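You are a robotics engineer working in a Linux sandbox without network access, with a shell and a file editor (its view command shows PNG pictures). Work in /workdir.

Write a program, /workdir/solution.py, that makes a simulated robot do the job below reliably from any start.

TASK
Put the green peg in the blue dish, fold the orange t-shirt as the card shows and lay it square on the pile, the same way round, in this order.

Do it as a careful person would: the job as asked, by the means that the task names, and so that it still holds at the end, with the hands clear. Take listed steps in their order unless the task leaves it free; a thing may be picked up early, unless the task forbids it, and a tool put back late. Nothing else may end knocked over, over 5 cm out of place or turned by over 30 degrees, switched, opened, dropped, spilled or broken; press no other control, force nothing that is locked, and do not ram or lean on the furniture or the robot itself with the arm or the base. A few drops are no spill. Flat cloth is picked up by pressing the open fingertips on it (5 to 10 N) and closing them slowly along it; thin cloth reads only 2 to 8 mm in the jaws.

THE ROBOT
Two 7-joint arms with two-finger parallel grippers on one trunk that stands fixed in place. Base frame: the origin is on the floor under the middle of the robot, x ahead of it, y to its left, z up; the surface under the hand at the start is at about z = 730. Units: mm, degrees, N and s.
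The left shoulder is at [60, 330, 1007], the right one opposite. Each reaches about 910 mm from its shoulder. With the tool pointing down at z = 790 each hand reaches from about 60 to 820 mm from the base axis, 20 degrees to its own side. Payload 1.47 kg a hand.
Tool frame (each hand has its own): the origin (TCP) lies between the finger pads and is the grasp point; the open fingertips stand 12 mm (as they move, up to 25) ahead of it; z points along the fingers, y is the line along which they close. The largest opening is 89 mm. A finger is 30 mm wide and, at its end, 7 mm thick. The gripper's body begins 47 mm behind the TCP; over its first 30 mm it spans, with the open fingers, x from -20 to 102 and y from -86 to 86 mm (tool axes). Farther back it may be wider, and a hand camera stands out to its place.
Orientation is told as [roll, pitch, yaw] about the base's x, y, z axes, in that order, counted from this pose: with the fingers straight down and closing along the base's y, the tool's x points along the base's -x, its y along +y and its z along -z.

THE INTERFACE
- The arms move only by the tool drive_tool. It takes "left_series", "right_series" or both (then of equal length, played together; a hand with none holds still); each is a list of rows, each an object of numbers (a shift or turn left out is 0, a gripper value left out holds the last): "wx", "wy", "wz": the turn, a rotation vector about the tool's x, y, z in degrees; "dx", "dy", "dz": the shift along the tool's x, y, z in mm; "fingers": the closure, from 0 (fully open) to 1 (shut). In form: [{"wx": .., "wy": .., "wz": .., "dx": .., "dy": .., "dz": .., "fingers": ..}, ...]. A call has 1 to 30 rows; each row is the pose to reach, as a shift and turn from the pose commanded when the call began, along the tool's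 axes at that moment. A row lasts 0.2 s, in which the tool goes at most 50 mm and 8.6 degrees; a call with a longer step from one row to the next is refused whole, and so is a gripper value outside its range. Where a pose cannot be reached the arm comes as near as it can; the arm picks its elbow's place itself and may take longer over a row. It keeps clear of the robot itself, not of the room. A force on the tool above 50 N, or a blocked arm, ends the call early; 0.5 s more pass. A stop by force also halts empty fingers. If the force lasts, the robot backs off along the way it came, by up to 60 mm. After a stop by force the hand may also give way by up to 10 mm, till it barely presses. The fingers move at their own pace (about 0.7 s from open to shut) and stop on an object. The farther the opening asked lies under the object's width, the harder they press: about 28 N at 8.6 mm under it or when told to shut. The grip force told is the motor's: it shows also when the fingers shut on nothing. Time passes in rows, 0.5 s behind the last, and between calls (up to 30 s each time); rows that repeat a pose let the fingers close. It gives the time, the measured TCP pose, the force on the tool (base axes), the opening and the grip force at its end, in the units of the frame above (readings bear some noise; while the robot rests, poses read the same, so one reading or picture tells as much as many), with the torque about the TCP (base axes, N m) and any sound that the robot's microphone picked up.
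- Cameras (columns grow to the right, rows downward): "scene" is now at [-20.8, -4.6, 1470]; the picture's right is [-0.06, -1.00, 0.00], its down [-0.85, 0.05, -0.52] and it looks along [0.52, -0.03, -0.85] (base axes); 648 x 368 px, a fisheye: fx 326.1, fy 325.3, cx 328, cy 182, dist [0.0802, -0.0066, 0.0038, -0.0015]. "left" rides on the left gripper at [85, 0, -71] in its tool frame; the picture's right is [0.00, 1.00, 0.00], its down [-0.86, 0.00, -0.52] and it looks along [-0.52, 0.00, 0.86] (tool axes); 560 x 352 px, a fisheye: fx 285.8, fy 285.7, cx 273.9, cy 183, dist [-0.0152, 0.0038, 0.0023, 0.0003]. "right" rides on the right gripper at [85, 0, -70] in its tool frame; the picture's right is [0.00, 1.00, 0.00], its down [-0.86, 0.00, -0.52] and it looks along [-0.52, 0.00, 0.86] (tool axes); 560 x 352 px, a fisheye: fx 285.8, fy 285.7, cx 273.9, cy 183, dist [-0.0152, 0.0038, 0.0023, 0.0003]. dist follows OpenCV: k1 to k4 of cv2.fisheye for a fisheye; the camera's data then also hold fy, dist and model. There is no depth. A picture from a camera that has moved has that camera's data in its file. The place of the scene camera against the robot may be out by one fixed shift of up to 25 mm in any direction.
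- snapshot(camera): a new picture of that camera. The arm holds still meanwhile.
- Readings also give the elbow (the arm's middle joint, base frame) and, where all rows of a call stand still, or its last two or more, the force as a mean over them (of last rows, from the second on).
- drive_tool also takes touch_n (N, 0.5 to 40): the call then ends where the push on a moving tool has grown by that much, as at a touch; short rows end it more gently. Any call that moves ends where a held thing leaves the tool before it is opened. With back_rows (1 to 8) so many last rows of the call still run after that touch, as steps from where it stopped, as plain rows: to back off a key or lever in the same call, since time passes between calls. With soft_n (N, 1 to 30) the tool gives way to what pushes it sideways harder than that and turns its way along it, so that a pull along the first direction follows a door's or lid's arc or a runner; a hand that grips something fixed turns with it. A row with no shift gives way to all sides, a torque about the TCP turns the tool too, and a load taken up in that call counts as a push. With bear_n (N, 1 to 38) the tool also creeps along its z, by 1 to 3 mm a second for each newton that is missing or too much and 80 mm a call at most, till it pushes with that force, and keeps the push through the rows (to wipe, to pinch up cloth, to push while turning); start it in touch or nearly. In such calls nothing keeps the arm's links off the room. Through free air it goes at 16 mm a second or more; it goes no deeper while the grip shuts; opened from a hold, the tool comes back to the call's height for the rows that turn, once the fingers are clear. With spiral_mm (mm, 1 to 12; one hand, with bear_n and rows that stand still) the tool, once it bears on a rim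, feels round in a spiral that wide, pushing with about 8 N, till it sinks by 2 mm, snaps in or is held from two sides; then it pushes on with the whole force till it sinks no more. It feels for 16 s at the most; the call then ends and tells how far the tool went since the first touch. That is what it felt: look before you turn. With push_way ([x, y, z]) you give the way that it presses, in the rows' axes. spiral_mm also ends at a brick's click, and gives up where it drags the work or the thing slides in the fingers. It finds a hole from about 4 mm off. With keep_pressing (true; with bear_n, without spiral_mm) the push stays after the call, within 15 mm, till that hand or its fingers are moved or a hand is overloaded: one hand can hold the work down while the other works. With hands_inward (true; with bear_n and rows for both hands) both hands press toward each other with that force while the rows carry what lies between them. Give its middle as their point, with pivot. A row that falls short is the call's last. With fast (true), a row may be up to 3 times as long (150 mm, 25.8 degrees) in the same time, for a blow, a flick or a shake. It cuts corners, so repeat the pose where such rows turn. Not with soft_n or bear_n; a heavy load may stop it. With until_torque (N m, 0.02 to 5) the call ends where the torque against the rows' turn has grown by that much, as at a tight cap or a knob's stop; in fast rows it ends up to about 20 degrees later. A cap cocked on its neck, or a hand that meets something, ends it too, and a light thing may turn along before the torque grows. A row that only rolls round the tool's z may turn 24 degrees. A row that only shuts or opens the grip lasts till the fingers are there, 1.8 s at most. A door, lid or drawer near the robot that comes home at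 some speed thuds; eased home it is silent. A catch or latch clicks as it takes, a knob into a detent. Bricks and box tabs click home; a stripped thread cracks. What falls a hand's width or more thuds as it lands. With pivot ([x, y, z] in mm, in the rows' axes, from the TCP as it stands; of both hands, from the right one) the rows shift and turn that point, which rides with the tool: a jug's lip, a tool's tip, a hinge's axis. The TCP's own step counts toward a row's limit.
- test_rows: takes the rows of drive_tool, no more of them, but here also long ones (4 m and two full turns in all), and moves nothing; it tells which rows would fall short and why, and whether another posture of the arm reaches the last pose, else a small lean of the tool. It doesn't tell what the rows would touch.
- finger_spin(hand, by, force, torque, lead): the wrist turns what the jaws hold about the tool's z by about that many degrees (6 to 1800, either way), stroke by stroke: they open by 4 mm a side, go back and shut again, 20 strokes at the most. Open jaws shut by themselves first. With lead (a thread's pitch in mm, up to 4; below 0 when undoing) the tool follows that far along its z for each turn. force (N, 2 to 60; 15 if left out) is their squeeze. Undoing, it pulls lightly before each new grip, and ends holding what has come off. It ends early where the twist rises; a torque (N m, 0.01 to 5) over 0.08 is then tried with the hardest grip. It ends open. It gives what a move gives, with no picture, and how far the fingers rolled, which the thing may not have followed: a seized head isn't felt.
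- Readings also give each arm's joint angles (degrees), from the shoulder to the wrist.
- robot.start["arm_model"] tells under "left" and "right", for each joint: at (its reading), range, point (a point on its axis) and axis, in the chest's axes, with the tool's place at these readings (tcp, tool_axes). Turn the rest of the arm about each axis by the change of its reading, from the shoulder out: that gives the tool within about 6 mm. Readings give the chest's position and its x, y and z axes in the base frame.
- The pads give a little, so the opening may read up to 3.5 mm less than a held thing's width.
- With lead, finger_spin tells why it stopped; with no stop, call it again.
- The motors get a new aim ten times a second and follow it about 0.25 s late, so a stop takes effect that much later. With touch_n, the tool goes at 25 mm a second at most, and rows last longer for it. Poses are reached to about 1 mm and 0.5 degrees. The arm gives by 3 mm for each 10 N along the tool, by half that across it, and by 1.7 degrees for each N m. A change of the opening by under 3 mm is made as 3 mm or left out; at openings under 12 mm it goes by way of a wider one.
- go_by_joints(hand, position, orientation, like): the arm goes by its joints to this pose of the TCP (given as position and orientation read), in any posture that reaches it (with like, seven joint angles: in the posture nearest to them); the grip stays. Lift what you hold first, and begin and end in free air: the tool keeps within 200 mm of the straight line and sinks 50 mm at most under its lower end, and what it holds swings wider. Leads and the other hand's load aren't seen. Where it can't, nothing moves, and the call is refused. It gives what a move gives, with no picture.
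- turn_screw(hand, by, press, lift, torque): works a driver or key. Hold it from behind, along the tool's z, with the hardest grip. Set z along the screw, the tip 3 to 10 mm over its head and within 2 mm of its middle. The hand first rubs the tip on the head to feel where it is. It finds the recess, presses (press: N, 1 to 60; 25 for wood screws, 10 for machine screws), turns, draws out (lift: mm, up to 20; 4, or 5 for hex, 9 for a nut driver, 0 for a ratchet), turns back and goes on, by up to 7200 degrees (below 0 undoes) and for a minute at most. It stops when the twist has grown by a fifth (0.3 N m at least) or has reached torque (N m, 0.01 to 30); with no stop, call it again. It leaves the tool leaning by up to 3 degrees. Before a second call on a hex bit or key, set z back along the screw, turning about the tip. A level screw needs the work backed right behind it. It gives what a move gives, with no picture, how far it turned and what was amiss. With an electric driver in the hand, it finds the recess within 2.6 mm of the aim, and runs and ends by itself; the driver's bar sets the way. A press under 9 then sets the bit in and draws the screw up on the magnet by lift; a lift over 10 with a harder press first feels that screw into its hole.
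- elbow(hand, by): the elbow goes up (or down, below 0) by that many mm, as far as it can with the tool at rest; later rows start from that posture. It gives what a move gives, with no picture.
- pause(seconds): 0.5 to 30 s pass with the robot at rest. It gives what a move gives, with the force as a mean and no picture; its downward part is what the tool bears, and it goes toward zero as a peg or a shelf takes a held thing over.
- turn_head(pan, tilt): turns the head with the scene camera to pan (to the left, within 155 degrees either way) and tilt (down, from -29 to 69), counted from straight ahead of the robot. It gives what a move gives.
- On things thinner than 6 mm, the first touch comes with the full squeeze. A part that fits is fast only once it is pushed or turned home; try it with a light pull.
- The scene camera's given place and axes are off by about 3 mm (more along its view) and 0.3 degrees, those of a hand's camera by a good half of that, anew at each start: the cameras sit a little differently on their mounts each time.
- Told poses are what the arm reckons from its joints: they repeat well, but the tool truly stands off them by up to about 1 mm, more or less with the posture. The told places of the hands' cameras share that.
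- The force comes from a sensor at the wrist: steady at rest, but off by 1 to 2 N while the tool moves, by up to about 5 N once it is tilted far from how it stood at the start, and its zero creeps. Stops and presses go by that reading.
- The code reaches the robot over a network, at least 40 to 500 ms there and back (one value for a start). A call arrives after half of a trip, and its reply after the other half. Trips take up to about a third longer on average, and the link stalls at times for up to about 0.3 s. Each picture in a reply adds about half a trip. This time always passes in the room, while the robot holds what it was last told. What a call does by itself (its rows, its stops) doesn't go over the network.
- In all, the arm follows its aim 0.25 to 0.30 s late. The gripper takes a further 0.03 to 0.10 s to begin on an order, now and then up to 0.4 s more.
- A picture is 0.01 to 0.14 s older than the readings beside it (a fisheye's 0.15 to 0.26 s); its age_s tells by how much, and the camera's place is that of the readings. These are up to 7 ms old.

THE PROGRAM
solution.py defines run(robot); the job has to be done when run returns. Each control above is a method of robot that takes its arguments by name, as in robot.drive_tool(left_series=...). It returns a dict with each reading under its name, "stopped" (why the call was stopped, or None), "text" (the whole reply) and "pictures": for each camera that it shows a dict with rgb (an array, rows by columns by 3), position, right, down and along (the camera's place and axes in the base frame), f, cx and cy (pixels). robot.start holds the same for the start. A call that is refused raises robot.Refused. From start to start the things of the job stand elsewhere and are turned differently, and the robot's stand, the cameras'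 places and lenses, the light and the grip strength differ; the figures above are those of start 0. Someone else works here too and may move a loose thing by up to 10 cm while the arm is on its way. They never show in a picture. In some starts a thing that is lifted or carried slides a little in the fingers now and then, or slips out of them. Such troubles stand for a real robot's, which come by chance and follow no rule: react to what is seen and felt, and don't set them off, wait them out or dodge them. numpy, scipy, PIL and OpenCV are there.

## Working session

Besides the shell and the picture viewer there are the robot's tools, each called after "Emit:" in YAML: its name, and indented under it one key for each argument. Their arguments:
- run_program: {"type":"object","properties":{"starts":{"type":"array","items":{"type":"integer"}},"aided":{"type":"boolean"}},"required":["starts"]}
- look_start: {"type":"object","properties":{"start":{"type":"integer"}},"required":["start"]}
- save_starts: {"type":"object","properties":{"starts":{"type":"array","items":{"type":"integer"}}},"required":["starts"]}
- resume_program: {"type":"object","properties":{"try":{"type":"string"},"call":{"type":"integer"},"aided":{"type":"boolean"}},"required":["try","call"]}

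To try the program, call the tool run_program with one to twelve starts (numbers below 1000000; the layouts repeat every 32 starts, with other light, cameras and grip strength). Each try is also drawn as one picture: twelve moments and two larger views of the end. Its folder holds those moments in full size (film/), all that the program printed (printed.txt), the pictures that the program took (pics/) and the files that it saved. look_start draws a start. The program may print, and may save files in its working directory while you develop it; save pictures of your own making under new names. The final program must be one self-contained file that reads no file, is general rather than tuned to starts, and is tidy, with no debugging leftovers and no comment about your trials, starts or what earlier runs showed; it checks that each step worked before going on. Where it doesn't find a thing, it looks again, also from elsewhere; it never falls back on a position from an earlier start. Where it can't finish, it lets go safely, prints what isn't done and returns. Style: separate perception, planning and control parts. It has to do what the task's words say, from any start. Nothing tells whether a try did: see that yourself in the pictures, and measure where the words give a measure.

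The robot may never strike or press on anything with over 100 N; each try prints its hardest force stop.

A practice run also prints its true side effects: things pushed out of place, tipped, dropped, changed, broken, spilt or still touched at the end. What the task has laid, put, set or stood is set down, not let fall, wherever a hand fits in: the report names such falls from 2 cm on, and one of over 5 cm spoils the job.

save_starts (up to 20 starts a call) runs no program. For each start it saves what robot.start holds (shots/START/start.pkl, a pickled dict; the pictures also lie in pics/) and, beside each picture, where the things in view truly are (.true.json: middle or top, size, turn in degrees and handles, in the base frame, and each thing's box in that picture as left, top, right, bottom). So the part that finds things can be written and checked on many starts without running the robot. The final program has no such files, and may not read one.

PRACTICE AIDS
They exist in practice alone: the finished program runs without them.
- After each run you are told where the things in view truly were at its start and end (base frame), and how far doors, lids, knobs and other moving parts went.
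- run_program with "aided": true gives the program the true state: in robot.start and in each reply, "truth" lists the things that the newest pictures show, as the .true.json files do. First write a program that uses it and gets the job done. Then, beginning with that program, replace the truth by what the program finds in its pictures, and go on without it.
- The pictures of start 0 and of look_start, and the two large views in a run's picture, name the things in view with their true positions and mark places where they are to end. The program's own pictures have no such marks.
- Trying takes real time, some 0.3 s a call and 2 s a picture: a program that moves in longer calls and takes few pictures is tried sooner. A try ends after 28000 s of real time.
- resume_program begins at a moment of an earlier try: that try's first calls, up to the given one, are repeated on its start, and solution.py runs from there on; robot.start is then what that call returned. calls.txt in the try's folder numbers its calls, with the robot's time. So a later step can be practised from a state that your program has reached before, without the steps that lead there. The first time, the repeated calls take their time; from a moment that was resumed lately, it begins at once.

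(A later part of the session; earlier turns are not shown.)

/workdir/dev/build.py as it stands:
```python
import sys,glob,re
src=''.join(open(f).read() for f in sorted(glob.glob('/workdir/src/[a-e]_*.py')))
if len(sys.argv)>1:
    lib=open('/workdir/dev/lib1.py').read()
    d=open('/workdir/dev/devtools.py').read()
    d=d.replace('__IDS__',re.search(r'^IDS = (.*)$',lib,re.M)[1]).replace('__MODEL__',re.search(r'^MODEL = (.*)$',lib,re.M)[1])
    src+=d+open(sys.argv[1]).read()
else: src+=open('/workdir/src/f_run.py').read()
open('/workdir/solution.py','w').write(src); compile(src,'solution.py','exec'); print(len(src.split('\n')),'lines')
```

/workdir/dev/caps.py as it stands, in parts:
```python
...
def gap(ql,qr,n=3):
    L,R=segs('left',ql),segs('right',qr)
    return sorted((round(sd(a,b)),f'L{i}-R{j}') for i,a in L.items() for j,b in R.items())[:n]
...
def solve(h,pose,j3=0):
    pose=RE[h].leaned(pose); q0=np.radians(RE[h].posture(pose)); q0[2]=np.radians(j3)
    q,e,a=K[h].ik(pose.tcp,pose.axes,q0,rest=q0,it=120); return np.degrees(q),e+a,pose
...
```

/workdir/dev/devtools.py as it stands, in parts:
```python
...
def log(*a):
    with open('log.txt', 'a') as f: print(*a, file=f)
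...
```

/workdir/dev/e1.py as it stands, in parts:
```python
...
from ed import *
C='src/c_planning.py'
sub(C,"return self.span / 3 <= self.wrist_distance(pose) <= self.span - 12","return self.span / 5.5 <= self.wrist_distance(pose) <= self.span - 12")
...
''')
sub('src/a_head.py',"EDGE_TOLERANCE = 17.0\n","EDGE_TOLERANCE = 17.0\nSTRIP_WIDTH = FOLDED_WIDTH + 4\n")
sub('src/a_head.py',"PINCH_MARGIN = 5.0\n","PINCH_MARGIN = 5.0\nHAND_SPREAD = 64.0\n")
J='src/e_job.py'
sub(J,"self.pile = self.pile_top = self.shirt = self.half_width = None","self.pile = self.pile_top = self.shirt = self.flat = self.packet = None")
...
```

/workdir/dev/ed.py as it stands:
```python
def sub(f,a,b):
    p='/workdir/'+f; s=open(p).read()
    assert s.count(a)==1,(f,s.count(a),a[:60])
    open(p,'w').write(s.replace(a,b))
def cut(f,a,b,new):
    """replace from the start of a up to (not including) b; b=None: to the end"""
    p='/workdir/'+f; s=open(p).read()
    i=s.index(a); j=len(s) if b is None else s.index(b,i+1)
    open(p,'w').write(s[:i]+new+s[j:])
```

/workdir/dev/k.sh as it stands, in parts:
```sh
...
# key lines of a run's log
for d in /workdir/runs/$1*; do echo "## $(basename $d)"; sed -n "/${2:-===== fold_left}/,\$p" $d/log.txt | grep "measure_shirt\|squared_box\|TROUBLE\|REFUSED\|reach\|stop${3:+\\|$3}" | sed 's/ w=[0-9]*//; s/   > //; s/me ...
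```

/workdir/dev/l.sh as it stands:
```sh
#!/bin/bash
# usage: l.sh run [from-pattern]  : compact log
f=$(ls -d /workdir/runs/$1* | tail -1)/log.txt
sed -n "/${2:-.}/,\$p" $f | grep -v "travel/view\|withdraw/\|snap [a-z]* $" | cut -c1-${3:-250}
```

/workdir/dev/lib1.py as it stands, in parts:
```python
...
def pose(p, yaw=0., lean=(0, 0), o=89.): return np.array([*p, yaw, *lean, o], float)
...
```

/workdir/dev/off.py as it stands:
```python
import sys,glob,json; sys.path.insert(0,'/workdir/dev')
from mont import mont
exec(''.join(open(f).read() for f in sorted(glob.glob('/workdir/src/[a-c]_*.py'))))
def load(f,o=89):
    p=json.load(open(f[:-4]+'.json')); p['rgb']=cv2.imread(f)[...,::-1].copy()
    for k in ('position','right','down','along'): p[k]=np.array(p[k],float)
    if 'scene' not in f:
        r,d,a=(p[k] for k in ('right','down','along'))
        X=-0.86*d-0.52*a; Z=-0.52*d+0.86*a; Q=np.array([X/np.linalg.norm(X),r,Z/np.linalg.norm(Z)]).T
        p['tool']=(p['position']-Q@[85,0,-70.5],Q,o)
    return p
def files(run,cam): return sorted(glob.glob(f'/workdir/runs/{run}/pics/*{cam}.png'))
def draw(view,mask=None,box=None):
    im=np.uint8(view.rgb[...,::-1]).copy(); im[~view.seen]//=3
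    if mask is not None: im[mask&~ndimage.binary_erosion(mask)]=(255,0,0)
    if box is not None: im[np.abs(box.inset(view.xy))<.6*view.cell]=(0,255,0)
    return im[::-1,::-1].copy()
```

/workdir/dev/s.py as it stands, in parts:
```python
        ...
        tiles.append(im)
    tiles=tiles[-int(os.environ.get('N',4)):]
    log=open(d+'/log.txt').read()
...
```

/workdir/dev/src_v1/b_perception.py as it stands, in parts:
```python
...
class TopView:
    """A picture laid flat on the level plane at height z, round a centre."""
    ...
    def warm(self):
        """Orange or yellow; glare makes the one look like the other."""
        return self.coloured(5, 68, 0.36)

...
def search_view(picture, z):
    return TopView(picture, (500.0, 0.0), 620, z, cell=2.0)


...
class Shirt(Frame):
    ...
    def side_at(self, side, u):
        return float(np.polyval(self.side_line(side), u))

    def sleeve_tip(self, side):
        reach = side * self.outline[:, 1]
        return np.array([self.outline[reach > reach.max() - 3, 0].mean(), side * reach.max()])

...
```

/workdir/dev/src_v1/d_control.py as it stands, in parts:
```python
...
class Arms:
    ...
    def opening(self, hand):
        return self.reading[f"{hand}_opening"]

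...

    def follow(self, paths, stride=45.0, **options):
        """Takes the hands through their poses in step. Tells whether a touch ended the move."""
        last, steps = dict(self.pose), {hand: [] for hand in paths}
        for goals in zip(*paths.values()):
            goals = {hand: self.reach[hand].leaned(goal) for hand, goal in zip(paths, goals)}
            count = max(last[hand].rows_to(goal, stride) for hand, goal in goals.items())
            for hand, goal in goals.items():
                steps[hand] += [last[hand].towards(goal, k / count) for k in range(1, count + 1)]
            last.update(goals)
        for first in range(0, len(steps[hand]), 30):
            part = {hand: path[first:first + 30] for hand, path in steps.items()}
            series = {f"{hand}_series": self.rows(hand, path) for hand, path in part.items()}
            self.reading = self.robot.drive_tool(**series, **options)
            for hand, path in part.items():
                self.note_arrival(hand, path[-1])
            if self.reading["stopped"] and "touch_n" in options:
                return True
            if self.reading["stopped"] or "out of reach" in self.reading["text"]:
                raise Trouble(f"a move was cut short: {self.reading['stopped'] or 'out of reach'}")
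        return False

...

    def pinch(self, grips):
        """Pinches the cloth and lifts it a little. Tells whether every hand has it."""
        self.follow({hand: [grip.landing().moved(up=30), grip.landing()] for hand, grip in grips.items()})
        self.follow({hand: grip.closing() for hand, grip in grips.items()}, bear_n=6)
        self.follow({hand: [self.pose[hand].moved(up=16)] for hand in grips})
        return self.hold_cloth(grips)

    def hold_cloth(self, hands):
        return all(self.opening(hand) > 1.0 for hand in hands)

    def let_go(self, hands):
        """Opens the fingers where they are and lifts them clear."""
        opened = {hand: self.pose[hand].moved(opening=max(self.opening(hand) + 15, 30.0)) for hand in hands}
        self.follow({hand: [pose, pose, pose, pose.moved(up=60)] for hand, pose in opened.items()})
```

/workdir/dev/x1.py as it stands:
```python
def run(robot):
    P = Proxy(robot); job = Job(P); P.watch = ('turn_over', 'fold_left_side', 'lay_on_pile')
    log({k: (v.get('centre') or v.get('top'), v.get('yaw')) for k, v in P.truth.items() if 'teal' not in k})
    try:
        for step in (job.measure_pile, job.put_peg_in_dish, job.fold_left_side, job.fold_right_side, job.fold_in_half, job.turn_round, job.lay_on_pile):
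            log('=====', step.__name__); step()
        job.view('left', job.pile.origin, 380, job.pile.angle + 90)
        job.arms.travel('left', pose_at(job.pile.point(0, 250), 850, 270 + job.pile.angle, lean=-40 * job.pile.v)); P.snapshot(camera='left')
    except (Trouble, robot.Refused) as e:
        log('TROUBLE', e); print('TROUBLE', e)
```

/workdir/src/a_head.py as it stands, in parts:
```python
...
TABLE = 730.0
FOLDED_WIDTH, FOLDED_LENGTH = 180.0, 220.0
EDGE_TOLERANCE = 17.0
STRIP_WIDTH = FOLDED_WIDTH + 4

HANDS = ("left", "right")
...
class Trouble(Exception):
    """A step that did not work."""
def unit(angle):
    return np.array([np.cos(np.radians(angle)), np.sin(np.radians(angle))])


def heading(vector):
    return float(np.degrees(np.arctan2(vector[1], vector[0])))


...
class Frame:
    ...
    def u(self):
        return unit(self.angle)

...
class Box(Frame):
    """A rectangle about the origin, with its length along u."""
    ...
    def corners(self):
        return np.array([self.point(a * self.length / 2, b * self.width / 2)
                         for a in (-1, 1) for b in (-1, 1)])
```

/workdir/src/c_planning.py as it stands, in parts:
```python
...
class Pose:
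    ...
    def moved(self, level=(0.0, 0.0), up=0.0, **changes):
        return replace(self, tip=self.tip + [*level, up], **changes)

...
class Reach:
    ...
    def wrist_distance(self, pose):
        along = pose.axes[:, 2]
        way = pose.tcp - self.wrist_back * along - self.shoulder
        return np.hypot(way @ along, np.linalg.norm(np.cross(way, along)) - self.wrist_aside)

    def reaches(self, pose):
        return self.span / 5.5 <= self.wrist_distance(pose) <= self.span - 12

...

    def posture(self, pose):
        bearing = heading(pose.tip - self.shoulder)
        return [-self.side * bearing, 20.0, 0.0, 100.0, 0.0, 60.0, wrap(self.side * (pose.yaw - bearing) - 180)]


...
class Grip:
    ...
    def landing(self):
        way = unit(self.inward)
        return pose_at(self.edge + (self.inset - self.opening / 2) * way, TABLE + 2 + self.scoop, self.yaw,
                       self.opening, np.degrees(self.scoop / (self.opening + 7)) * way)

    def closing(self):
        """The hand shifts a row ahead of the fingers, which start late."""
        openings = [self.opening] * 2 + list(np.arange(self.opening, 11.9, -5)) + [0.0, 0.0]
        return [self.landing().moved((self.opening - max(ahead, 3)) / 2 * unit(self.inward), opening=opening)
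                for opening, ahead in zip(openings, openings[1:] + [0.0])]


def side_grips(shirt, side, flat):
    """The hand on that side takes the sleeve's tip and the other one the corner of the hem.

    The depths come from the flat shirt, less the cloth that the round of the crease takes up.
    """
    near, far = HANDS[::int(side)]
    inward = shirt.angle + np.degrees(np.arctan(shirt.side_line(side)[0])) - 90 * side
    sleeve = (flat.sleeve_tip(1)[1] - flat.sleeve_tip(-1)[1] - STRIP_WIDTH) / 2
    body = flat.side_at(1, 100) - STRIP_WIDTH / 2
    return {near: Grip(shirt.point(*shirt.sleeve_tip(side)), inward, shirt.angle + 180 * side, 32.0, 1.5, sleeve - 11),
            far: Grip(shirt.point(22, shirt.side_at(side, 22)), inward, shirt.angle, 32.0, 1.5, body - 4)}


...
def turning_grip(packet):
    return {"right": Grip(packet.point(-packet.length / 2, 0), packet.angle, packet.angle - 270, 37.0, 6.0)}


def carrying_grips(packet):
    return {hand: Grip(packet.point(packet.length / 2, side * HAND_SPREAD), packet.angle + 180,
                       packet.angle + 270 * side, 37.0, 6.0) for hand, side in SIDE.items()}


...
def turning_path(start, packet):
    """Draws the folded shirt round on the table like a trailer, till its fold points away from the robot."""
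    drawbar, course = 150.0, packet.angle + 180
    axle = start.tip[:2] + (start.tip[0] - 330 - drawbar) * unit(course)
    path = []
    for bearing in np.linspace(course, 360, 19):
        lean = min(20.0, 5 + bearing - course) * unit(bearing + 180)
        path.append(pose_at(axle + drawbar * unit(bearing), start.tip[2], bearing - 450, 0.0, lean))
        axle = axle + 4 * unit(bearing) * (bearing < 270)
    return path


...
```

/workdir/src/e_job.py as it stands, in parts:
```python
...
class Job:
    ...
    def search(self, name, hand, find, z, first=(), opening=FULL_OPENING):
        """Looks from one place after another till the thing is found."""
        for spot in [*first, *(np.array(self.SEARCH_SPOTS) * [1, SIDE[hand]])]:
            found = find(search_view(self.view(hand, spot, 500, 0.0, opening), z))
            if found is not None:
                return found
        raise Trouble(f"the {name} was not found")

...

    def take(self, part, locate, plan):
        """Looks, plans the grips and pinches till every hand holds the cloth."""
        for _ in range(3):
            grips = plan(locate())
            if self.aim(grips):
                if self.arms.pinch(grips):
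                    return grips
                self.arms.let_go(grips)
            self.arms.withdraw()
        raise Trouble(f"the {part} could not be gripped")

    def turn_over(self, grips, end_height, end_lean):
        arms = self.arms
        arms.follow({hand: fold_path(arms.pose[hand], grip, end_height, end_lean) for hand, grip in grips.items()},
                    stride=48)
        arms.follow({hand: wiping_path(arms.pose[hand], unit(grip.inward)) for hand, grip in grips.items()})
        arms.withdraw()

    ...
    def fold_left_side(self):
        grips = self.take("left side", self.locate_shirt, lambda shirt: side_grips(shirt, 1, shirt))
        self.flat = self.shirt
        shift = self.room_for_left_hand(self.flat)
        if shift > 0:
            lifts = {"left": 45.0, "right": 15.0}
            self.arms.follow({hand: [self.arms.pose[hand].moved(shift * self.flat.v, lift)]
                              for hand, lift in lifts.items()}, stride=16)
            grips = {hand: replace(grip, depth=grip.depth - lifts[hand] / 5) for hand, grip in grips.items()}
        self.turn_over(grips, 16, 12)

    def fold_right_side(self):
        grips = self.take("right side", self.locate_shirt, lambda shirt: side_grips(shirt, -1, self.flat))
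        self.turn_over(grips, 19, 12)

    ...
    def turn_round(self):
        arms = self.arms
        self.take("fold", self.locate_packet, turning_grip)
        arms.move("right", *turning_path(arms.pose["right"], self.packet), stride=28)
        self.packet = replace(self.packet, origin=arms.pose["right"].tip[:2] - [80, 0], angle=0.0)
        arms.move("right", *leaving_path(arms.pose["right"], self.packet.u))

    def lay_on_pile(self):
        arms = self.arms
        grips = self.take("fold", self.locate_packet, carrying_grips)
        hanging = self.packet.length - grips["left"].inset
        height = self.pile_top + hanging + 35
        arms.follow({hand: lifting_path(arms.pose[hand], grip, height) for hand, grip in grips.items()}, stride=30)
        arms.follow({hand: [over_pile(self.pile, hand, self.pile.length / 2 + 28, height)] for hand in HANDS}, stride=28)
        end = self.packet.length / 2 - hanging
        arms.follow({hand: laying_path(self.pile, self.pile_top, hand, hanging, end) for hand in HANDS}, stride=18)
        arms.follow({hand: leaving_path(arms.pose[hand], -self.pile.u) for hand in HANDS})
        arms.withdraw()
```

View /workdir/dev/m1.png

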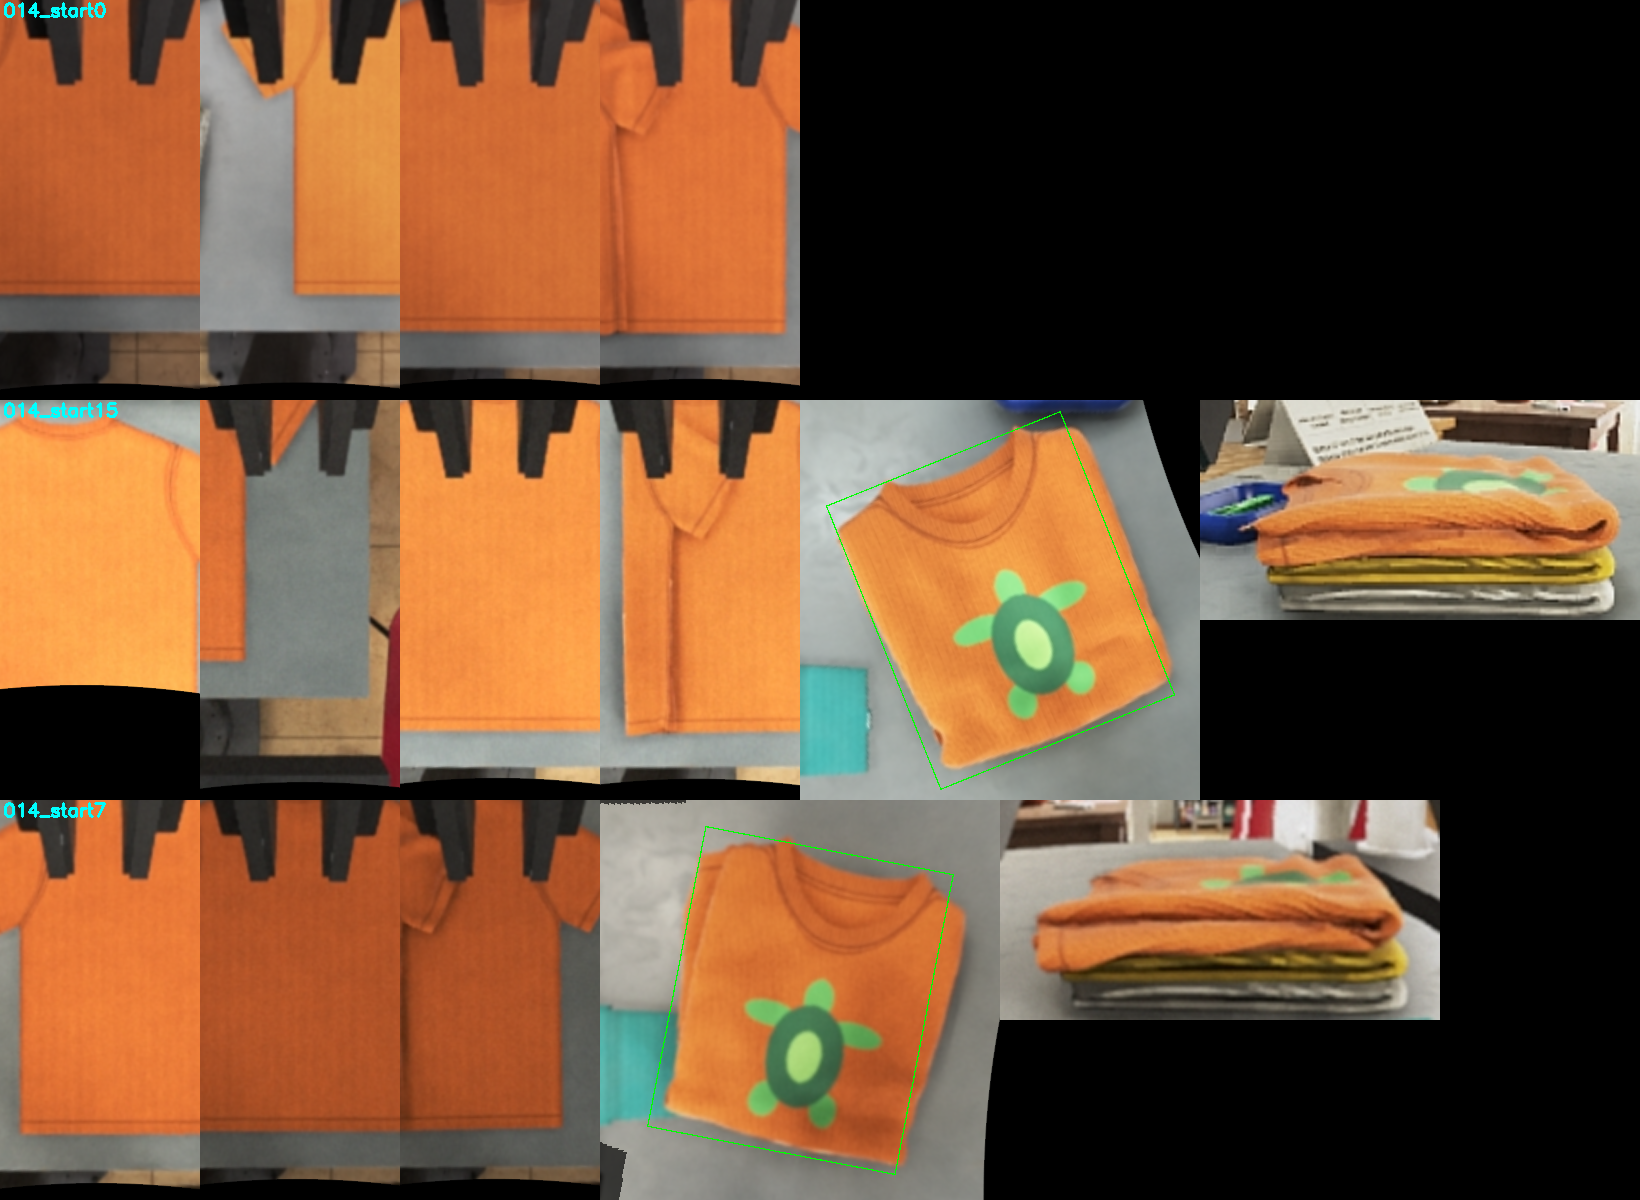

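```bash
cd /workdir && for s in 15 0; do echo "## $s"; bash dev/l.sh 014_start$s fold_left 330 | sed -n '1,/= turn_round/p' | grep "turn_over\|=====\|fold_left_side/\|own_\|find_edge\|pinch" | awk '/pinch/{c++; if(c%3)next} {print}' | sed 's/ w=[0-9]*//; s/\/take//; s/\/fold_[a-z_]*//; s/ F\[[-0-9,]*\]//g; s/ g[0-9]* / /g; s/cent\[[-0-9,]*\] //; s/snap //'; done; python3 - <<'E'
import json,glob
print([(f[-14:-5],round(json.load(open(f))['position'][2])) for f in sorted(glob.glob('/workdir/runs/014_start15/pics/*right.json'))])
E
```

```text
## 15
===== fold_left_side
   > find_edge [639.4, 145.1] from [639.4, 144.1]
   > find_edge [325.2, 53.1] from [325.2, 52.1]
77 pinch t=122.4 | L [639.3,118.9,742.8] ln[0,-2] o2.8 J[18,42,2,92,1,46,18] | R [324.9,26.9,744.2] ln[0,-2] o3.5 J[53,17,1,132,-2,33,-124]
78 turn_over t=125.7 | L [639.7,-137.5,748.2] ln[11,2] o2.8 J[43,68,-2,46,-9,60,46] | R [325.5,-58.6,745.8] ln[0,12] o3.5 J[44,4,1,154,32,16,-164]
79 scene top_757 own_[[304,-281,732],[307,-58,746],[648,-136,749],[651,-365,732]] lies0.82 neck[736,-111,732]
80 turn_over t=128.9 | L [639.4,-172.6,794.1] ln[16,-1] o18.0 J[45,64,-2,47,-10,57,49] | R [325.2,-94.5,795.5] ln[0,12] o17.5 J[39,-10,-1,158,21,26,-160]
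81 scene top_748 own_[[304,-281,732],[307,-75,744],[641,-165,744],[651,-365,732]] lies0.82 neck[736,-111,732]
===== fold_right_side
   > find_edge [638.9, -372.9] from [638.9, -369.9]
   > find_edge [323.9, -282.9] from [323.9, -278.9]
98 pinch t=166.5 | L [324.0,-257.0,743.4] ln[0,2] o2.8 J[62,49,6,77,-7,56,-110] | R [638.4,-346.8,742.8] ln[0,2] o2.8 J[-5,36,3,102,1,42,-4]
99 turn_over t=169.9 | L [323.5,-170.9,748.9] ln[0,-12] o2.8 J[48,29,13,117,0,25,-121] | R [638.2,-90.9,748.4] ln[0,-12] o2.8 J[25,48,2,78,-14,60,34]
100 scene top_762 own_[[304,-171,751],[306,-75,744],[640,-166,739],[651,-91,749]] lies0.58 neck[734,-115,732]
101 turn_over t=172.4 | L [323.7,-135.2,798.6] ln[0,-12] o17.5 J[45,18,14,124,5,29,-126] | R [638.3,-54.9,798.6] ln[0,-12] o17.5 J[28,48,2,70,-13,69,34]
102 scene top_754 own_[[304,-166,741],[306,-75,744],[640,-166,739],[641,-72,750]] lies0.58 neck[734,-115,732]
===== fold_in_half
   > find_edge [298.4, -58.3] from [299.4, -58.3]
   > find_edge [301.1, -186.3] from [303.2, -186.2]
119 pinch t=208.8 | L [329.7,-56.8,745.2] ln[6,0] o4.0 J[39,19,17,131,-23,29,166] | R [331.8,-185.0,747.2] ln[6,0] o4.0 J[20,-8,9,167,-7,15,124]
120 turn_over t=213.1 | L [698.1,-46.5,756.3] ln[5,-3] o4.0 J[26,67,10,46,-11,62,126] | R [701.0,-174.7,754.9] ln[0,0] o4.0 J[14,49,-1,75,1,55,101]
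121 scene top_782 own_[[701,-156,778],[697,-63,782],[641,-166,738],[641,-70,743]] lies0.28 neck[733,-114,732]
122 turn_over t=216.2 | L [734.4,-45.6,803.8] ln[12,-7] o18.0 J[23,63,13,48,-14,56,126] | R [736.6,-174.0,804.6] ln[0,0] o18.0 J[14,55,-2,57,1,68,101]
123 scene top_762 own_[[751,-158,734],[747,-65,736],[640,-166,738],[641,-71,744]] lies0.29 neck[733,-114,732]
===== turn_round
## 0
===== fold_left_side
   > find_edge [637.6, 45.1] from [637.5, 39.0]
   > find_edge [324.2, -50.9] from [324.2, -51.9]
69 pinch t=113.3 | L [637.3,19.2,740.7] ln[0,-2] o2.9 J[27,49,1,78,1,52,26] | R [324.0,-77.0,743.6] ln[0,-2] o3.2 J[43,6,2,149,-4,27,-132]
70 fold_left_side/_run_code t=115.1 | L [637.8,71.3,786.6] ln[0,-2] o2.9 J[23,41,1,85,2,53,22] | R [324.2,-24.5,759.4] ln[0,-2] o3.2 J[45,8,4,141,-4,32,-127]
71 scene top_798 own_[[301,-323,732],[310,-23,766],[650,71,787],[648,-409,732]] lies1.0 neck[733,-155,732]
72 turn_over t=119.1 | L [635.9,-167.1,747.3] ln[14,0] o2.9 J[45,68,-4,47,-8,55,48] | R [323.7,-105.5,746.2] ln[0,12] o3.2 J[43,-1,-3,159,33,16,-171]
73 scene top_762 own_[[301,-323,732],[309,-106,753],[647,-167,751],[648,-409,732]] lies0.84 neck[733,-155,732]
74 turn_over t=121.9 | L [636.0,-203.4,798.6] ln[19,-5] o17.6 J[47,64,-4,47,-8,52,50] | R [323.1,-140.7,795.8] ln[0,12] o18.0 J[35,-16,-4,163,20,28,-165]
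75 scene top_752 own_[[301,-323,732],[308,-113,742],[638,-184,750],[648,-409,732]] lies0.84 neck[733,-155,732]
===== fold_right_side
   > find_edge [633.6, -413.9] from [633.5, -418.3]
   > find_edge [320.5, -325.0] from [320.5, -325.9]
92 pinch t=162.3 | L [320.6,-299.0,741.1] ln[0,2] o2.9 J[61,60,12,60,-12,64,-107] | R [633.1,-387.4,742.6] ln[0,2] o3.2 J[-9,36,3,102,1,43,-7]
93 turn_over t=165.9 | L [321.1,-212.8,749.6] ln[0,-12] o2.9 J[46,35,18,108,-8,28,-113] | R [634.8,-131.7,748.2] ln[0,-12] o3.2 J[21,44,3,86,-16,56,32]
94 scene top_763 own_[[302,-213,752],[308,-114,742],[637,-184,747],[649,-131,751]] lies0.58 neck[733,-156,732]
95 turn_over t=169.3 | L [321.7,-176.7,799.6] ln[0,-12] o18.0 J[40,24,22,116,-5,31,-116] | R [635.3,-96.2,797.3] ln[0,-12] o18.0 J[24,43,4,79,-15,64,33]
96 scene top_765 own_[[302,-207,741],[308,-114,742],[637,-185,747],[642,-120,752]] lies0.58 neck[733,-156,732]
===== fold_in_half
   > find_edge [300.2, -93.1] from [295.4, -93.3]
   > find_edge [303.7, -221.1] from [300.0, -221.2]
113 pinch t=208.5 | L [331.5,-91.7,746.3] ln[7,0] o3.6 J[56,22,3,125,-14,30,162] | R [334.7,-220.1,747.9] ln[6,0] o4.3 J[16,-10,7,170,-4,14,114]
114 turn_over t=212.9 | L [700.8,-78.5,754.5] ln[9,-6] o3.6 J[32,67,0,47,0,55,125] | R [704.1,-207.9,754.1] ln[0,0] o4.3 J[11,49,-1,77,1,54,98]
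115 scene top_782 own_[[706,-189,780],[699,-96,779],[638,-186,744],[643,-116,745]] lies0.27 neck[731,-156,732]
116 turn_over t=216.3 | L [737.3,-76.9,803.0] ln[15,-9] o17.6 J[31,64,0,47,0,51,123] | R [740.3,-206.1,803.6] ln[0,0] o17.6 J[11,54,-1,58,1,67,98]
117 scene top_763 own_[[762,-193,732],[754,-99,733],[638,-186,744],[643,-116,746]] lies0.29 neck[731,-156,732]
===== turn_round
[('000_right', 1101), ('060_right', 1230), ('065_right', 1230), ('070_right', 1216), ('075_right', 1230), ('080_right', 1220), ('091_right', 924), ('106_right', 1220), ('115_right', 924), ('131_right', 1100), ('142_right', 927), ('155_right', 1060), ('161_right', 928), ('174_right', 1060), ('184_right', 928)]
```

```bash
cd /workdir && python3 - <<'E'
import sys; sys.path.insert(0,'/workdir/dev')
from ed import *
cut('dev/s.py',"    hi=[","    tiles=tiles[",'''    hi=[(f,p) for f,p in P if 'right' in f and p['position'][2]>1040]
    tiles=[]
    for f,p in hi:
        z=p['position'][2]
        if z>1150:
            v=search_view(p,TABLE+8); m=v.warm()&(np.abs(v.xy[...,1]-p['position'][1])<200)
            if (m.sum()*4>128000 or z>1225) and 'all' not in sys.argv: continue
        c=p['position'][:2]+([55,0] if z>1150 else [0,0]); r=250 if z>1080 else 150
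        im=draw(TopView(p,c,r,TABLE+8,cell=r/200))[:400,:400]
        tiles.append(im[:,60:360] if z>1150 else im[:,100:300] if z>1080 else im[:,40:360])
''')
E
python3 dev/s.py 014
```

```text
(no output)
```

View /workdir/dev/m1.png

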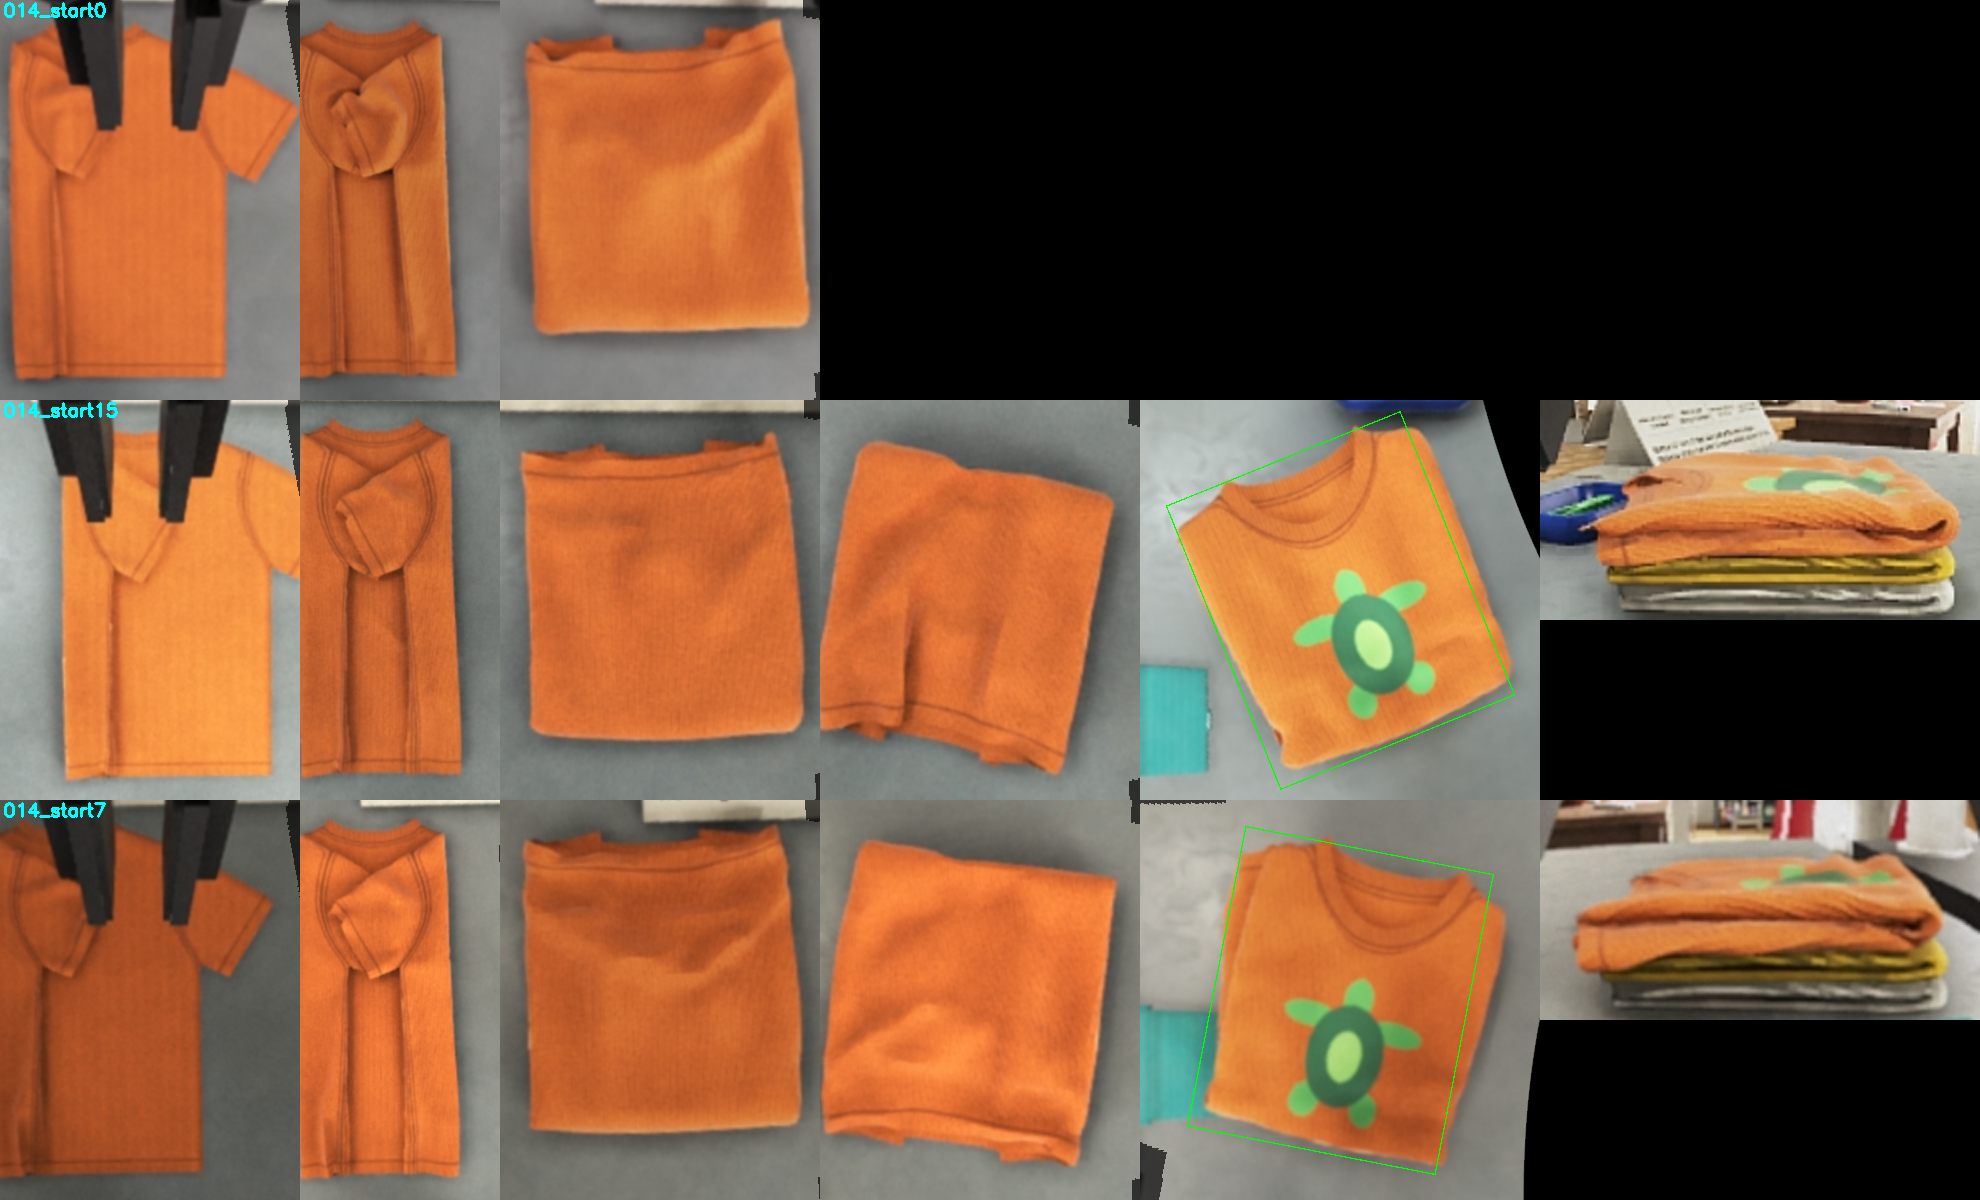

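```bash
cd /workdir && cat > dev/c.py <<'E'
# carry trace in the frame of the hands
import re,sys,glob,numpy as np
for d in sorted(glob.glob('/workdir/runs/'+sys.argv[1]+'*')):
    t=open(d+'/log.txt').read()
    if '= lay_on_pile' not in t: continue
    print('##',d[14:],re.search(r"'folded t-shirt': \(.*?\)",t)[0],re.findall(r'find_pile (Box.*)',t)[-1],re.findall(r'top_height (.*)',t)[-1])
    H=None
    for l in t[t.index('= lay_on_pile'):].split('\n'):
        m=re.search(r'L (\[.*?\]) ln(\[.*?\]).* o([\d.]+) .*R (\[.*?\]) ln(\[.*?\]).* o([\d.]+) ',l)
        if m and ('lay_on' in l.split()[1] or 'pinch' in l) and 'withdraw' not in l and float(m[3])<20: H=np.array(eval(m[1])),np.array(eval(m[4])); info=f'ln{m[2]}{m[5]} o{m[3]},{m[6]}'
        m=re.search(r'top_(\d+) own_(\[.*\]\]).*neck(\[.*\])',l)
        if m and H:
            c=(H[0]+H[1])/2; v=(H[0]-H[1])[:2]; v/=np.linalg.norm(v); u=np.array([v[1],-v[0]])
            f=lambda p:[round((p[:2]-c[:2])@u),round((p[:2]-c[:2])@v),round(p[2])]
            print(' ',np.round(c).astype(int).tolist(),round(np.degrees(np.arctan2(u[1],u[0])),1),info,'top',m[1],str([f(np.array(p)) for p in eval(m[2])+[eval(m[3])]]).replace(' ',''))
E
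python3 dev/c.py 014; bash dev/l.sh 014_start7 "= fold_in_half" 260 | grep pinch | head -3 | sed 's/ w=[0-9]*//; s/ F\[[-0-9,]*\]//g'
```

```text
## 014_start15 'folded t-shirt': ([513.0, 279.0, 761.0], -68.0) Box [512.2, 277.0] a22.8 222x178  766.0 
  [464, -120, 987] -12.9 ln[0,0][0,0] o7.5,7.2 top 1012 [[-3,63,794],[-8,-70,799],[17,42,879],[-1,-44,874],[19,-3,794]]
  [639, 331, 987] 23.9 ln[14,6][32,23] o7.5,7.2 top 1009 [[-10,66,791],[4,-50,797],[9,40,878],[6,-35,866],[31,-5,797]]
  [442, 248, 792] 22.8 ln[5,2][5,2] o7.5,6.8 top 817 [[177,69,782],[174,-60,779],[104,39,791],[114,-38,785],[182,-6,776]]
  [442, 248, 792] 22.8 ln[5,2][5,2] o7.5,6.8 top 804 [[177,69,781],[174,-60,778],[105,39,790],[114,-38,785],[182,-6,774]]
## 014_start7 'folded t-shirt': ([412.0, 143.0, 761.0], -101.0) Box [410.1, 143.0] a-9.5 222x179  766.0 
  [472, -184, 992] -12.0 ln[0,0][0,0] o4.3,7.6 top 1014 [[-2,70,789],[-4,-75,796],[13,40,890],[2,-54,887],[23,-13,800]]
  [546, 118, 993] -9.6 ln[15,-2][15,-2] o4.3,7.2 top 1014 [[-2,72,786],[2,-72,795],[10,37,887],[6,-51,885],[23,-14,801]]
  [332, 157, 792] -9.9 ln[5,-1][5,-1] o4.3,7.2 top 814 [[190,68,780],[181,-85,777],[103,35,784],[100,-54,778],[186,-21,777]]
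  [332, 157, 792] -9.9 ln[5,-1][5,-1] o4.3,7.2 top 804 [[190,68,780],[181,-85,777],[104,36,783],[100,-54,778],[186,-21,777]]
107 pinch/take t=206.4 | L [268.3,-119.0,737.0] ln[6,0] o36.7 g0 J[55,24,12,125,-21,31,175] | R [268.5,-246.6,736.7] ln[6,0] o36.4 g0 J[42,-24,-37,180,-51,19,143]
108 pinch/take t=209.9 | L [287.5,-120.5,733.6] ln[7,0] o3.6 g28 J[54,25,11,123,-21,31,174] | R [287.5,-245.0,733.2] ln[7,0] o3.6 g28 J[43,-17,-37,177,-49,14,143]
109 pinch/take t=210.9 | L [286.9,-117.6,744.4] ln[6,0] o3.6 g28 J[57,23,8,124,-17,32,171] | R [286.5,-246.5,747.7] ln[7,0] o3.6 g28 J[44,-25,-38,178,-46,21,140]
```

```bash
cd /workdir && cat > dev/e2.py <<'E'
import sys; sys.path.insert(0,'/workdir/dev')
from ed import *
C='src/c_planning.py'; D='src/d_control.py'; J='src/e_job.py'
cut(C,"    def reaches(self","    def posture",'''    def reaches(self, pose, cramped=False):
        """Near the shoulder the elbow swings aside, which is allowed only where the move may be cramped."""
        return self.span / (5.5 if cramped else 3) <= self.wrist_distance(pose) <= self.span - 12

    def leaned(self, pose, cramped=False):
        """The pose, with the fingers leaning from or to the shoulder as far as reaching it takes."""
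        way = unit(heading(pose.tip - self.shoulder)) * np.sign(self.wrist_distance(pose) - self.span / 2)
        for lean in range(50):
            candidate = replace(pose, lean=pose.lean + lean * way)
            if self.reaches(candidate, cramped):
                return candidate
        raise Trouble(f"the place {pose.tip.round()} is out of reach")

''')
sub(D,"def follow(self, paths, stride=45.0, **options):","def follow(self, paths, stride=45.0, cramped=False, **options):")
sub(D,"self.reach[hand].leaned(goal) for","self.reach[hand].leaned(goal, cramped) for")
cut(D,"    def pinch","    def let_go",'''    def pinch(self, grips):
        """Pinches the cloth and lifts it a little."""
        self.follow({hand: [grip.landing().moved(up=30), grip.landing()] for hand, grip in grips.items()}, cramped=True)
        self.follow({hand: grip.closing() for hand, grip in grips.items()}, cramped=True, bear_n=6)
        self.follow({hand: [self.pose[hand].moved(up=16)] for hand in grips}, cramped=True)

    def hold(self, hands, thickness=1.0):
        return all(self.opening(hand) > thickness for hand in hands)

''')
sub(C,'''    sleeve = (flat.sleeve_tip(1)[1] - flat.sleeve_tip(-1)[1] - STRIP_WIDTH) / 2
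    body = flat.side_at(1, 100) - STRIP_WIDTH / 2
''','''    sleeve = (flat.sleeve_tip(1)[1] - flat.sleeve_tip(-1)[1] - FOLDED_WIDTH) / 2 - 10
    body = flat.side_at(1, 100) - FOLDED_WIDTH / 2 + 3
''')
sub(C,"sleeve - 11)","sleeve)"); sub(C,"body - 4)","body)")
sub('src/a_head.py',"STRIP_WIDTH = FOLDED_WIDTH + 4\n","")
sub(C,"np.linspace(course, 360, 19)","np.linspace(course, 390, 22)")
sub(C,"lean = min(20.0, 5 + bearing - course) * unit(bearing + 180)","lean = np.interp(bearing, (200, 260), (5, 20)) * unit(bearing + 180)")
sub(C,"axle = axle + 4 * unit(bearing) * (bearing < 270)","axle = axle + 5 * unit(bearing) * (bearing < 260 or bearing > 345)")
sub(J,'''    def take(self, part, locate, plan):''','''    def take(self, part, locate, plan, thickness=1.0):''')
sub(J,'''                if self.arms.pinch(grips):
''','''                self.arms.pinch(grips)
                if self.arms.hold(grips, thickness):
''')
sub(J,"lifts[hand] / 5","lifts[hand] / 9")
sub(J,"self.turn_over(grips, 19, 12)","self.turn_over(grips, 19, 20)")
sub(J,'arms.pose["right"].tip[:2] - [80, 0], angle=0.0)','arms.pose["right"].tip[:2] - 80 * unit(25), angle=25.0)')
sub(J,"carrying_grips)","carrying_grips, thickness=5.8)")
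sub(J,"for hand in HANDS}, stride=18)","for hand in HANDS}, stride=18, cramped=True)")
sub(J,"-self.pile.u) for hand in HANDS})","-self.pile.u) for hand in HANDS}, cramped=True)")
E
python3 dev/e2.py && python3 dev/build.py dev/x1.py && cat > dev/t6.py <<'E'
exec(open('/workdir/dev/caps.py').read().split("if __name__")[0])
for c,a in (((597,-183),2),((640,-160),0),((640,-115),-2),((597,-115),0)):
    pk=Box(np.array(c,float),a,222,182); g=turning_grip(pk)['right']; s=g.closing()[-1].moved(up=12)
    path=turning_path(s,pk); print([ (np.round(p.tip[:2]).astype(int).tolist()) for p in path[::5]+path[-1:]])
    for ang in (20,28):
        p2=Box(path[-1].tip[:2]-80*unit(ang),ang,222,182); G=carrying_grips(p2)
        q={h:solve(h,G[h].landing()) for h in HANDS}
        print('  ',ang,[round(RE[h].wrist_distance(G[h].landing())) for h in HANDS],gap(q['left'][0],q['right'][0],1),np.round(q['left'][0]),np.round(p2.corners()).tolist())
E
python3 dev/t6.py
```

```text
914 lines
[[330, -192], [364, -314], [479, -356], [581, -283], [606, -158], [600, -132]]
   20 [611, 557] [(116, 'Lfl-Rwr')] [ 32.  58.   3.  63.   4.  64. 142.] [[451.0, -283.0], [389.0, -112.0], [660.0, -207.0], [598.0, -36.0]]
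   28 [599, 565] [(107, 'Lfl-Rwr')] [ 32.  55.   4.  68.   5.  61. 150.] [[474.0, -302.0], [388.0, -142.0], [670.0, -198.0], [584.0, -37.0]]
[[330, -160], [361, -283], [476, -329], [580, -256], [606, -130], [599, -104]]
   20 [595, 564] [(120, 'Lfl-Rwr')] [ 30.  54.   3.  70.   4.  61. 140.] [[451.0, -255.0], [389.0, -84.0], [659.0, -179.0], [597.0, -8.0]]
   28 [584, 572] [(110, 'Lfl-Rwr')] [ 30.  51.   4.  75.   5.  58. 148.] [[473.0, -274.0], [388.0, -114.0], [669.0, -170.0], [584.0, -10.0]]
[[330, -104], [358, -229], [472, -283], [577, -211], [604, -84], [598, -58]]
   20 [570, 578] [(125, 'Lfl-Rwr')] [ 27.  48.   3.  80.   4.  57. 137.] [[449.0, -209.0], [387.0, -38.0], [658.0, -133.0], [596.0, 38.0]]
   28 [559, 586] [(115, 'Lfl-Rwr')] [ 27.  46.   4.  84.   5.  54. 144.] [[472.0, -228.0], [386.0, -67.0], [668.0, -124.0], [582.0, 37.0]]
[[330, -115], [361, -238], [476, -284], [580, -211], [606, -85], [599, -59]]
   20 [572, 579] [(125, 'Lfl-Rwr')] [ 27.  48.   3.  79.   4.  58. 137.] [[451.0, -210.0], [389.0, -39.0], [659.0, -134.0], [597.0, 37.0]]
   28 [561, 587] [(115, 'Lfl-Rwr')] [ 27.  46.   4.  84.   5.  55. 144.] [[473.0, -229.0], [388.0, -69.0], [669.0, -125.0], [584.0, 35.0]]
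```

```bash
cd /workdir && sed -i 's/np.linspace(course, 390, 22)/np.linspace(course, 384, 22)/' src/c_planning.py && sed -i 's/80 \* unit(25), angle=25.0/80 * unit(18), angle=18.0/' src/e_job.py && python3 dev/build.py dev/x1.py
```

```text
914 lines
```

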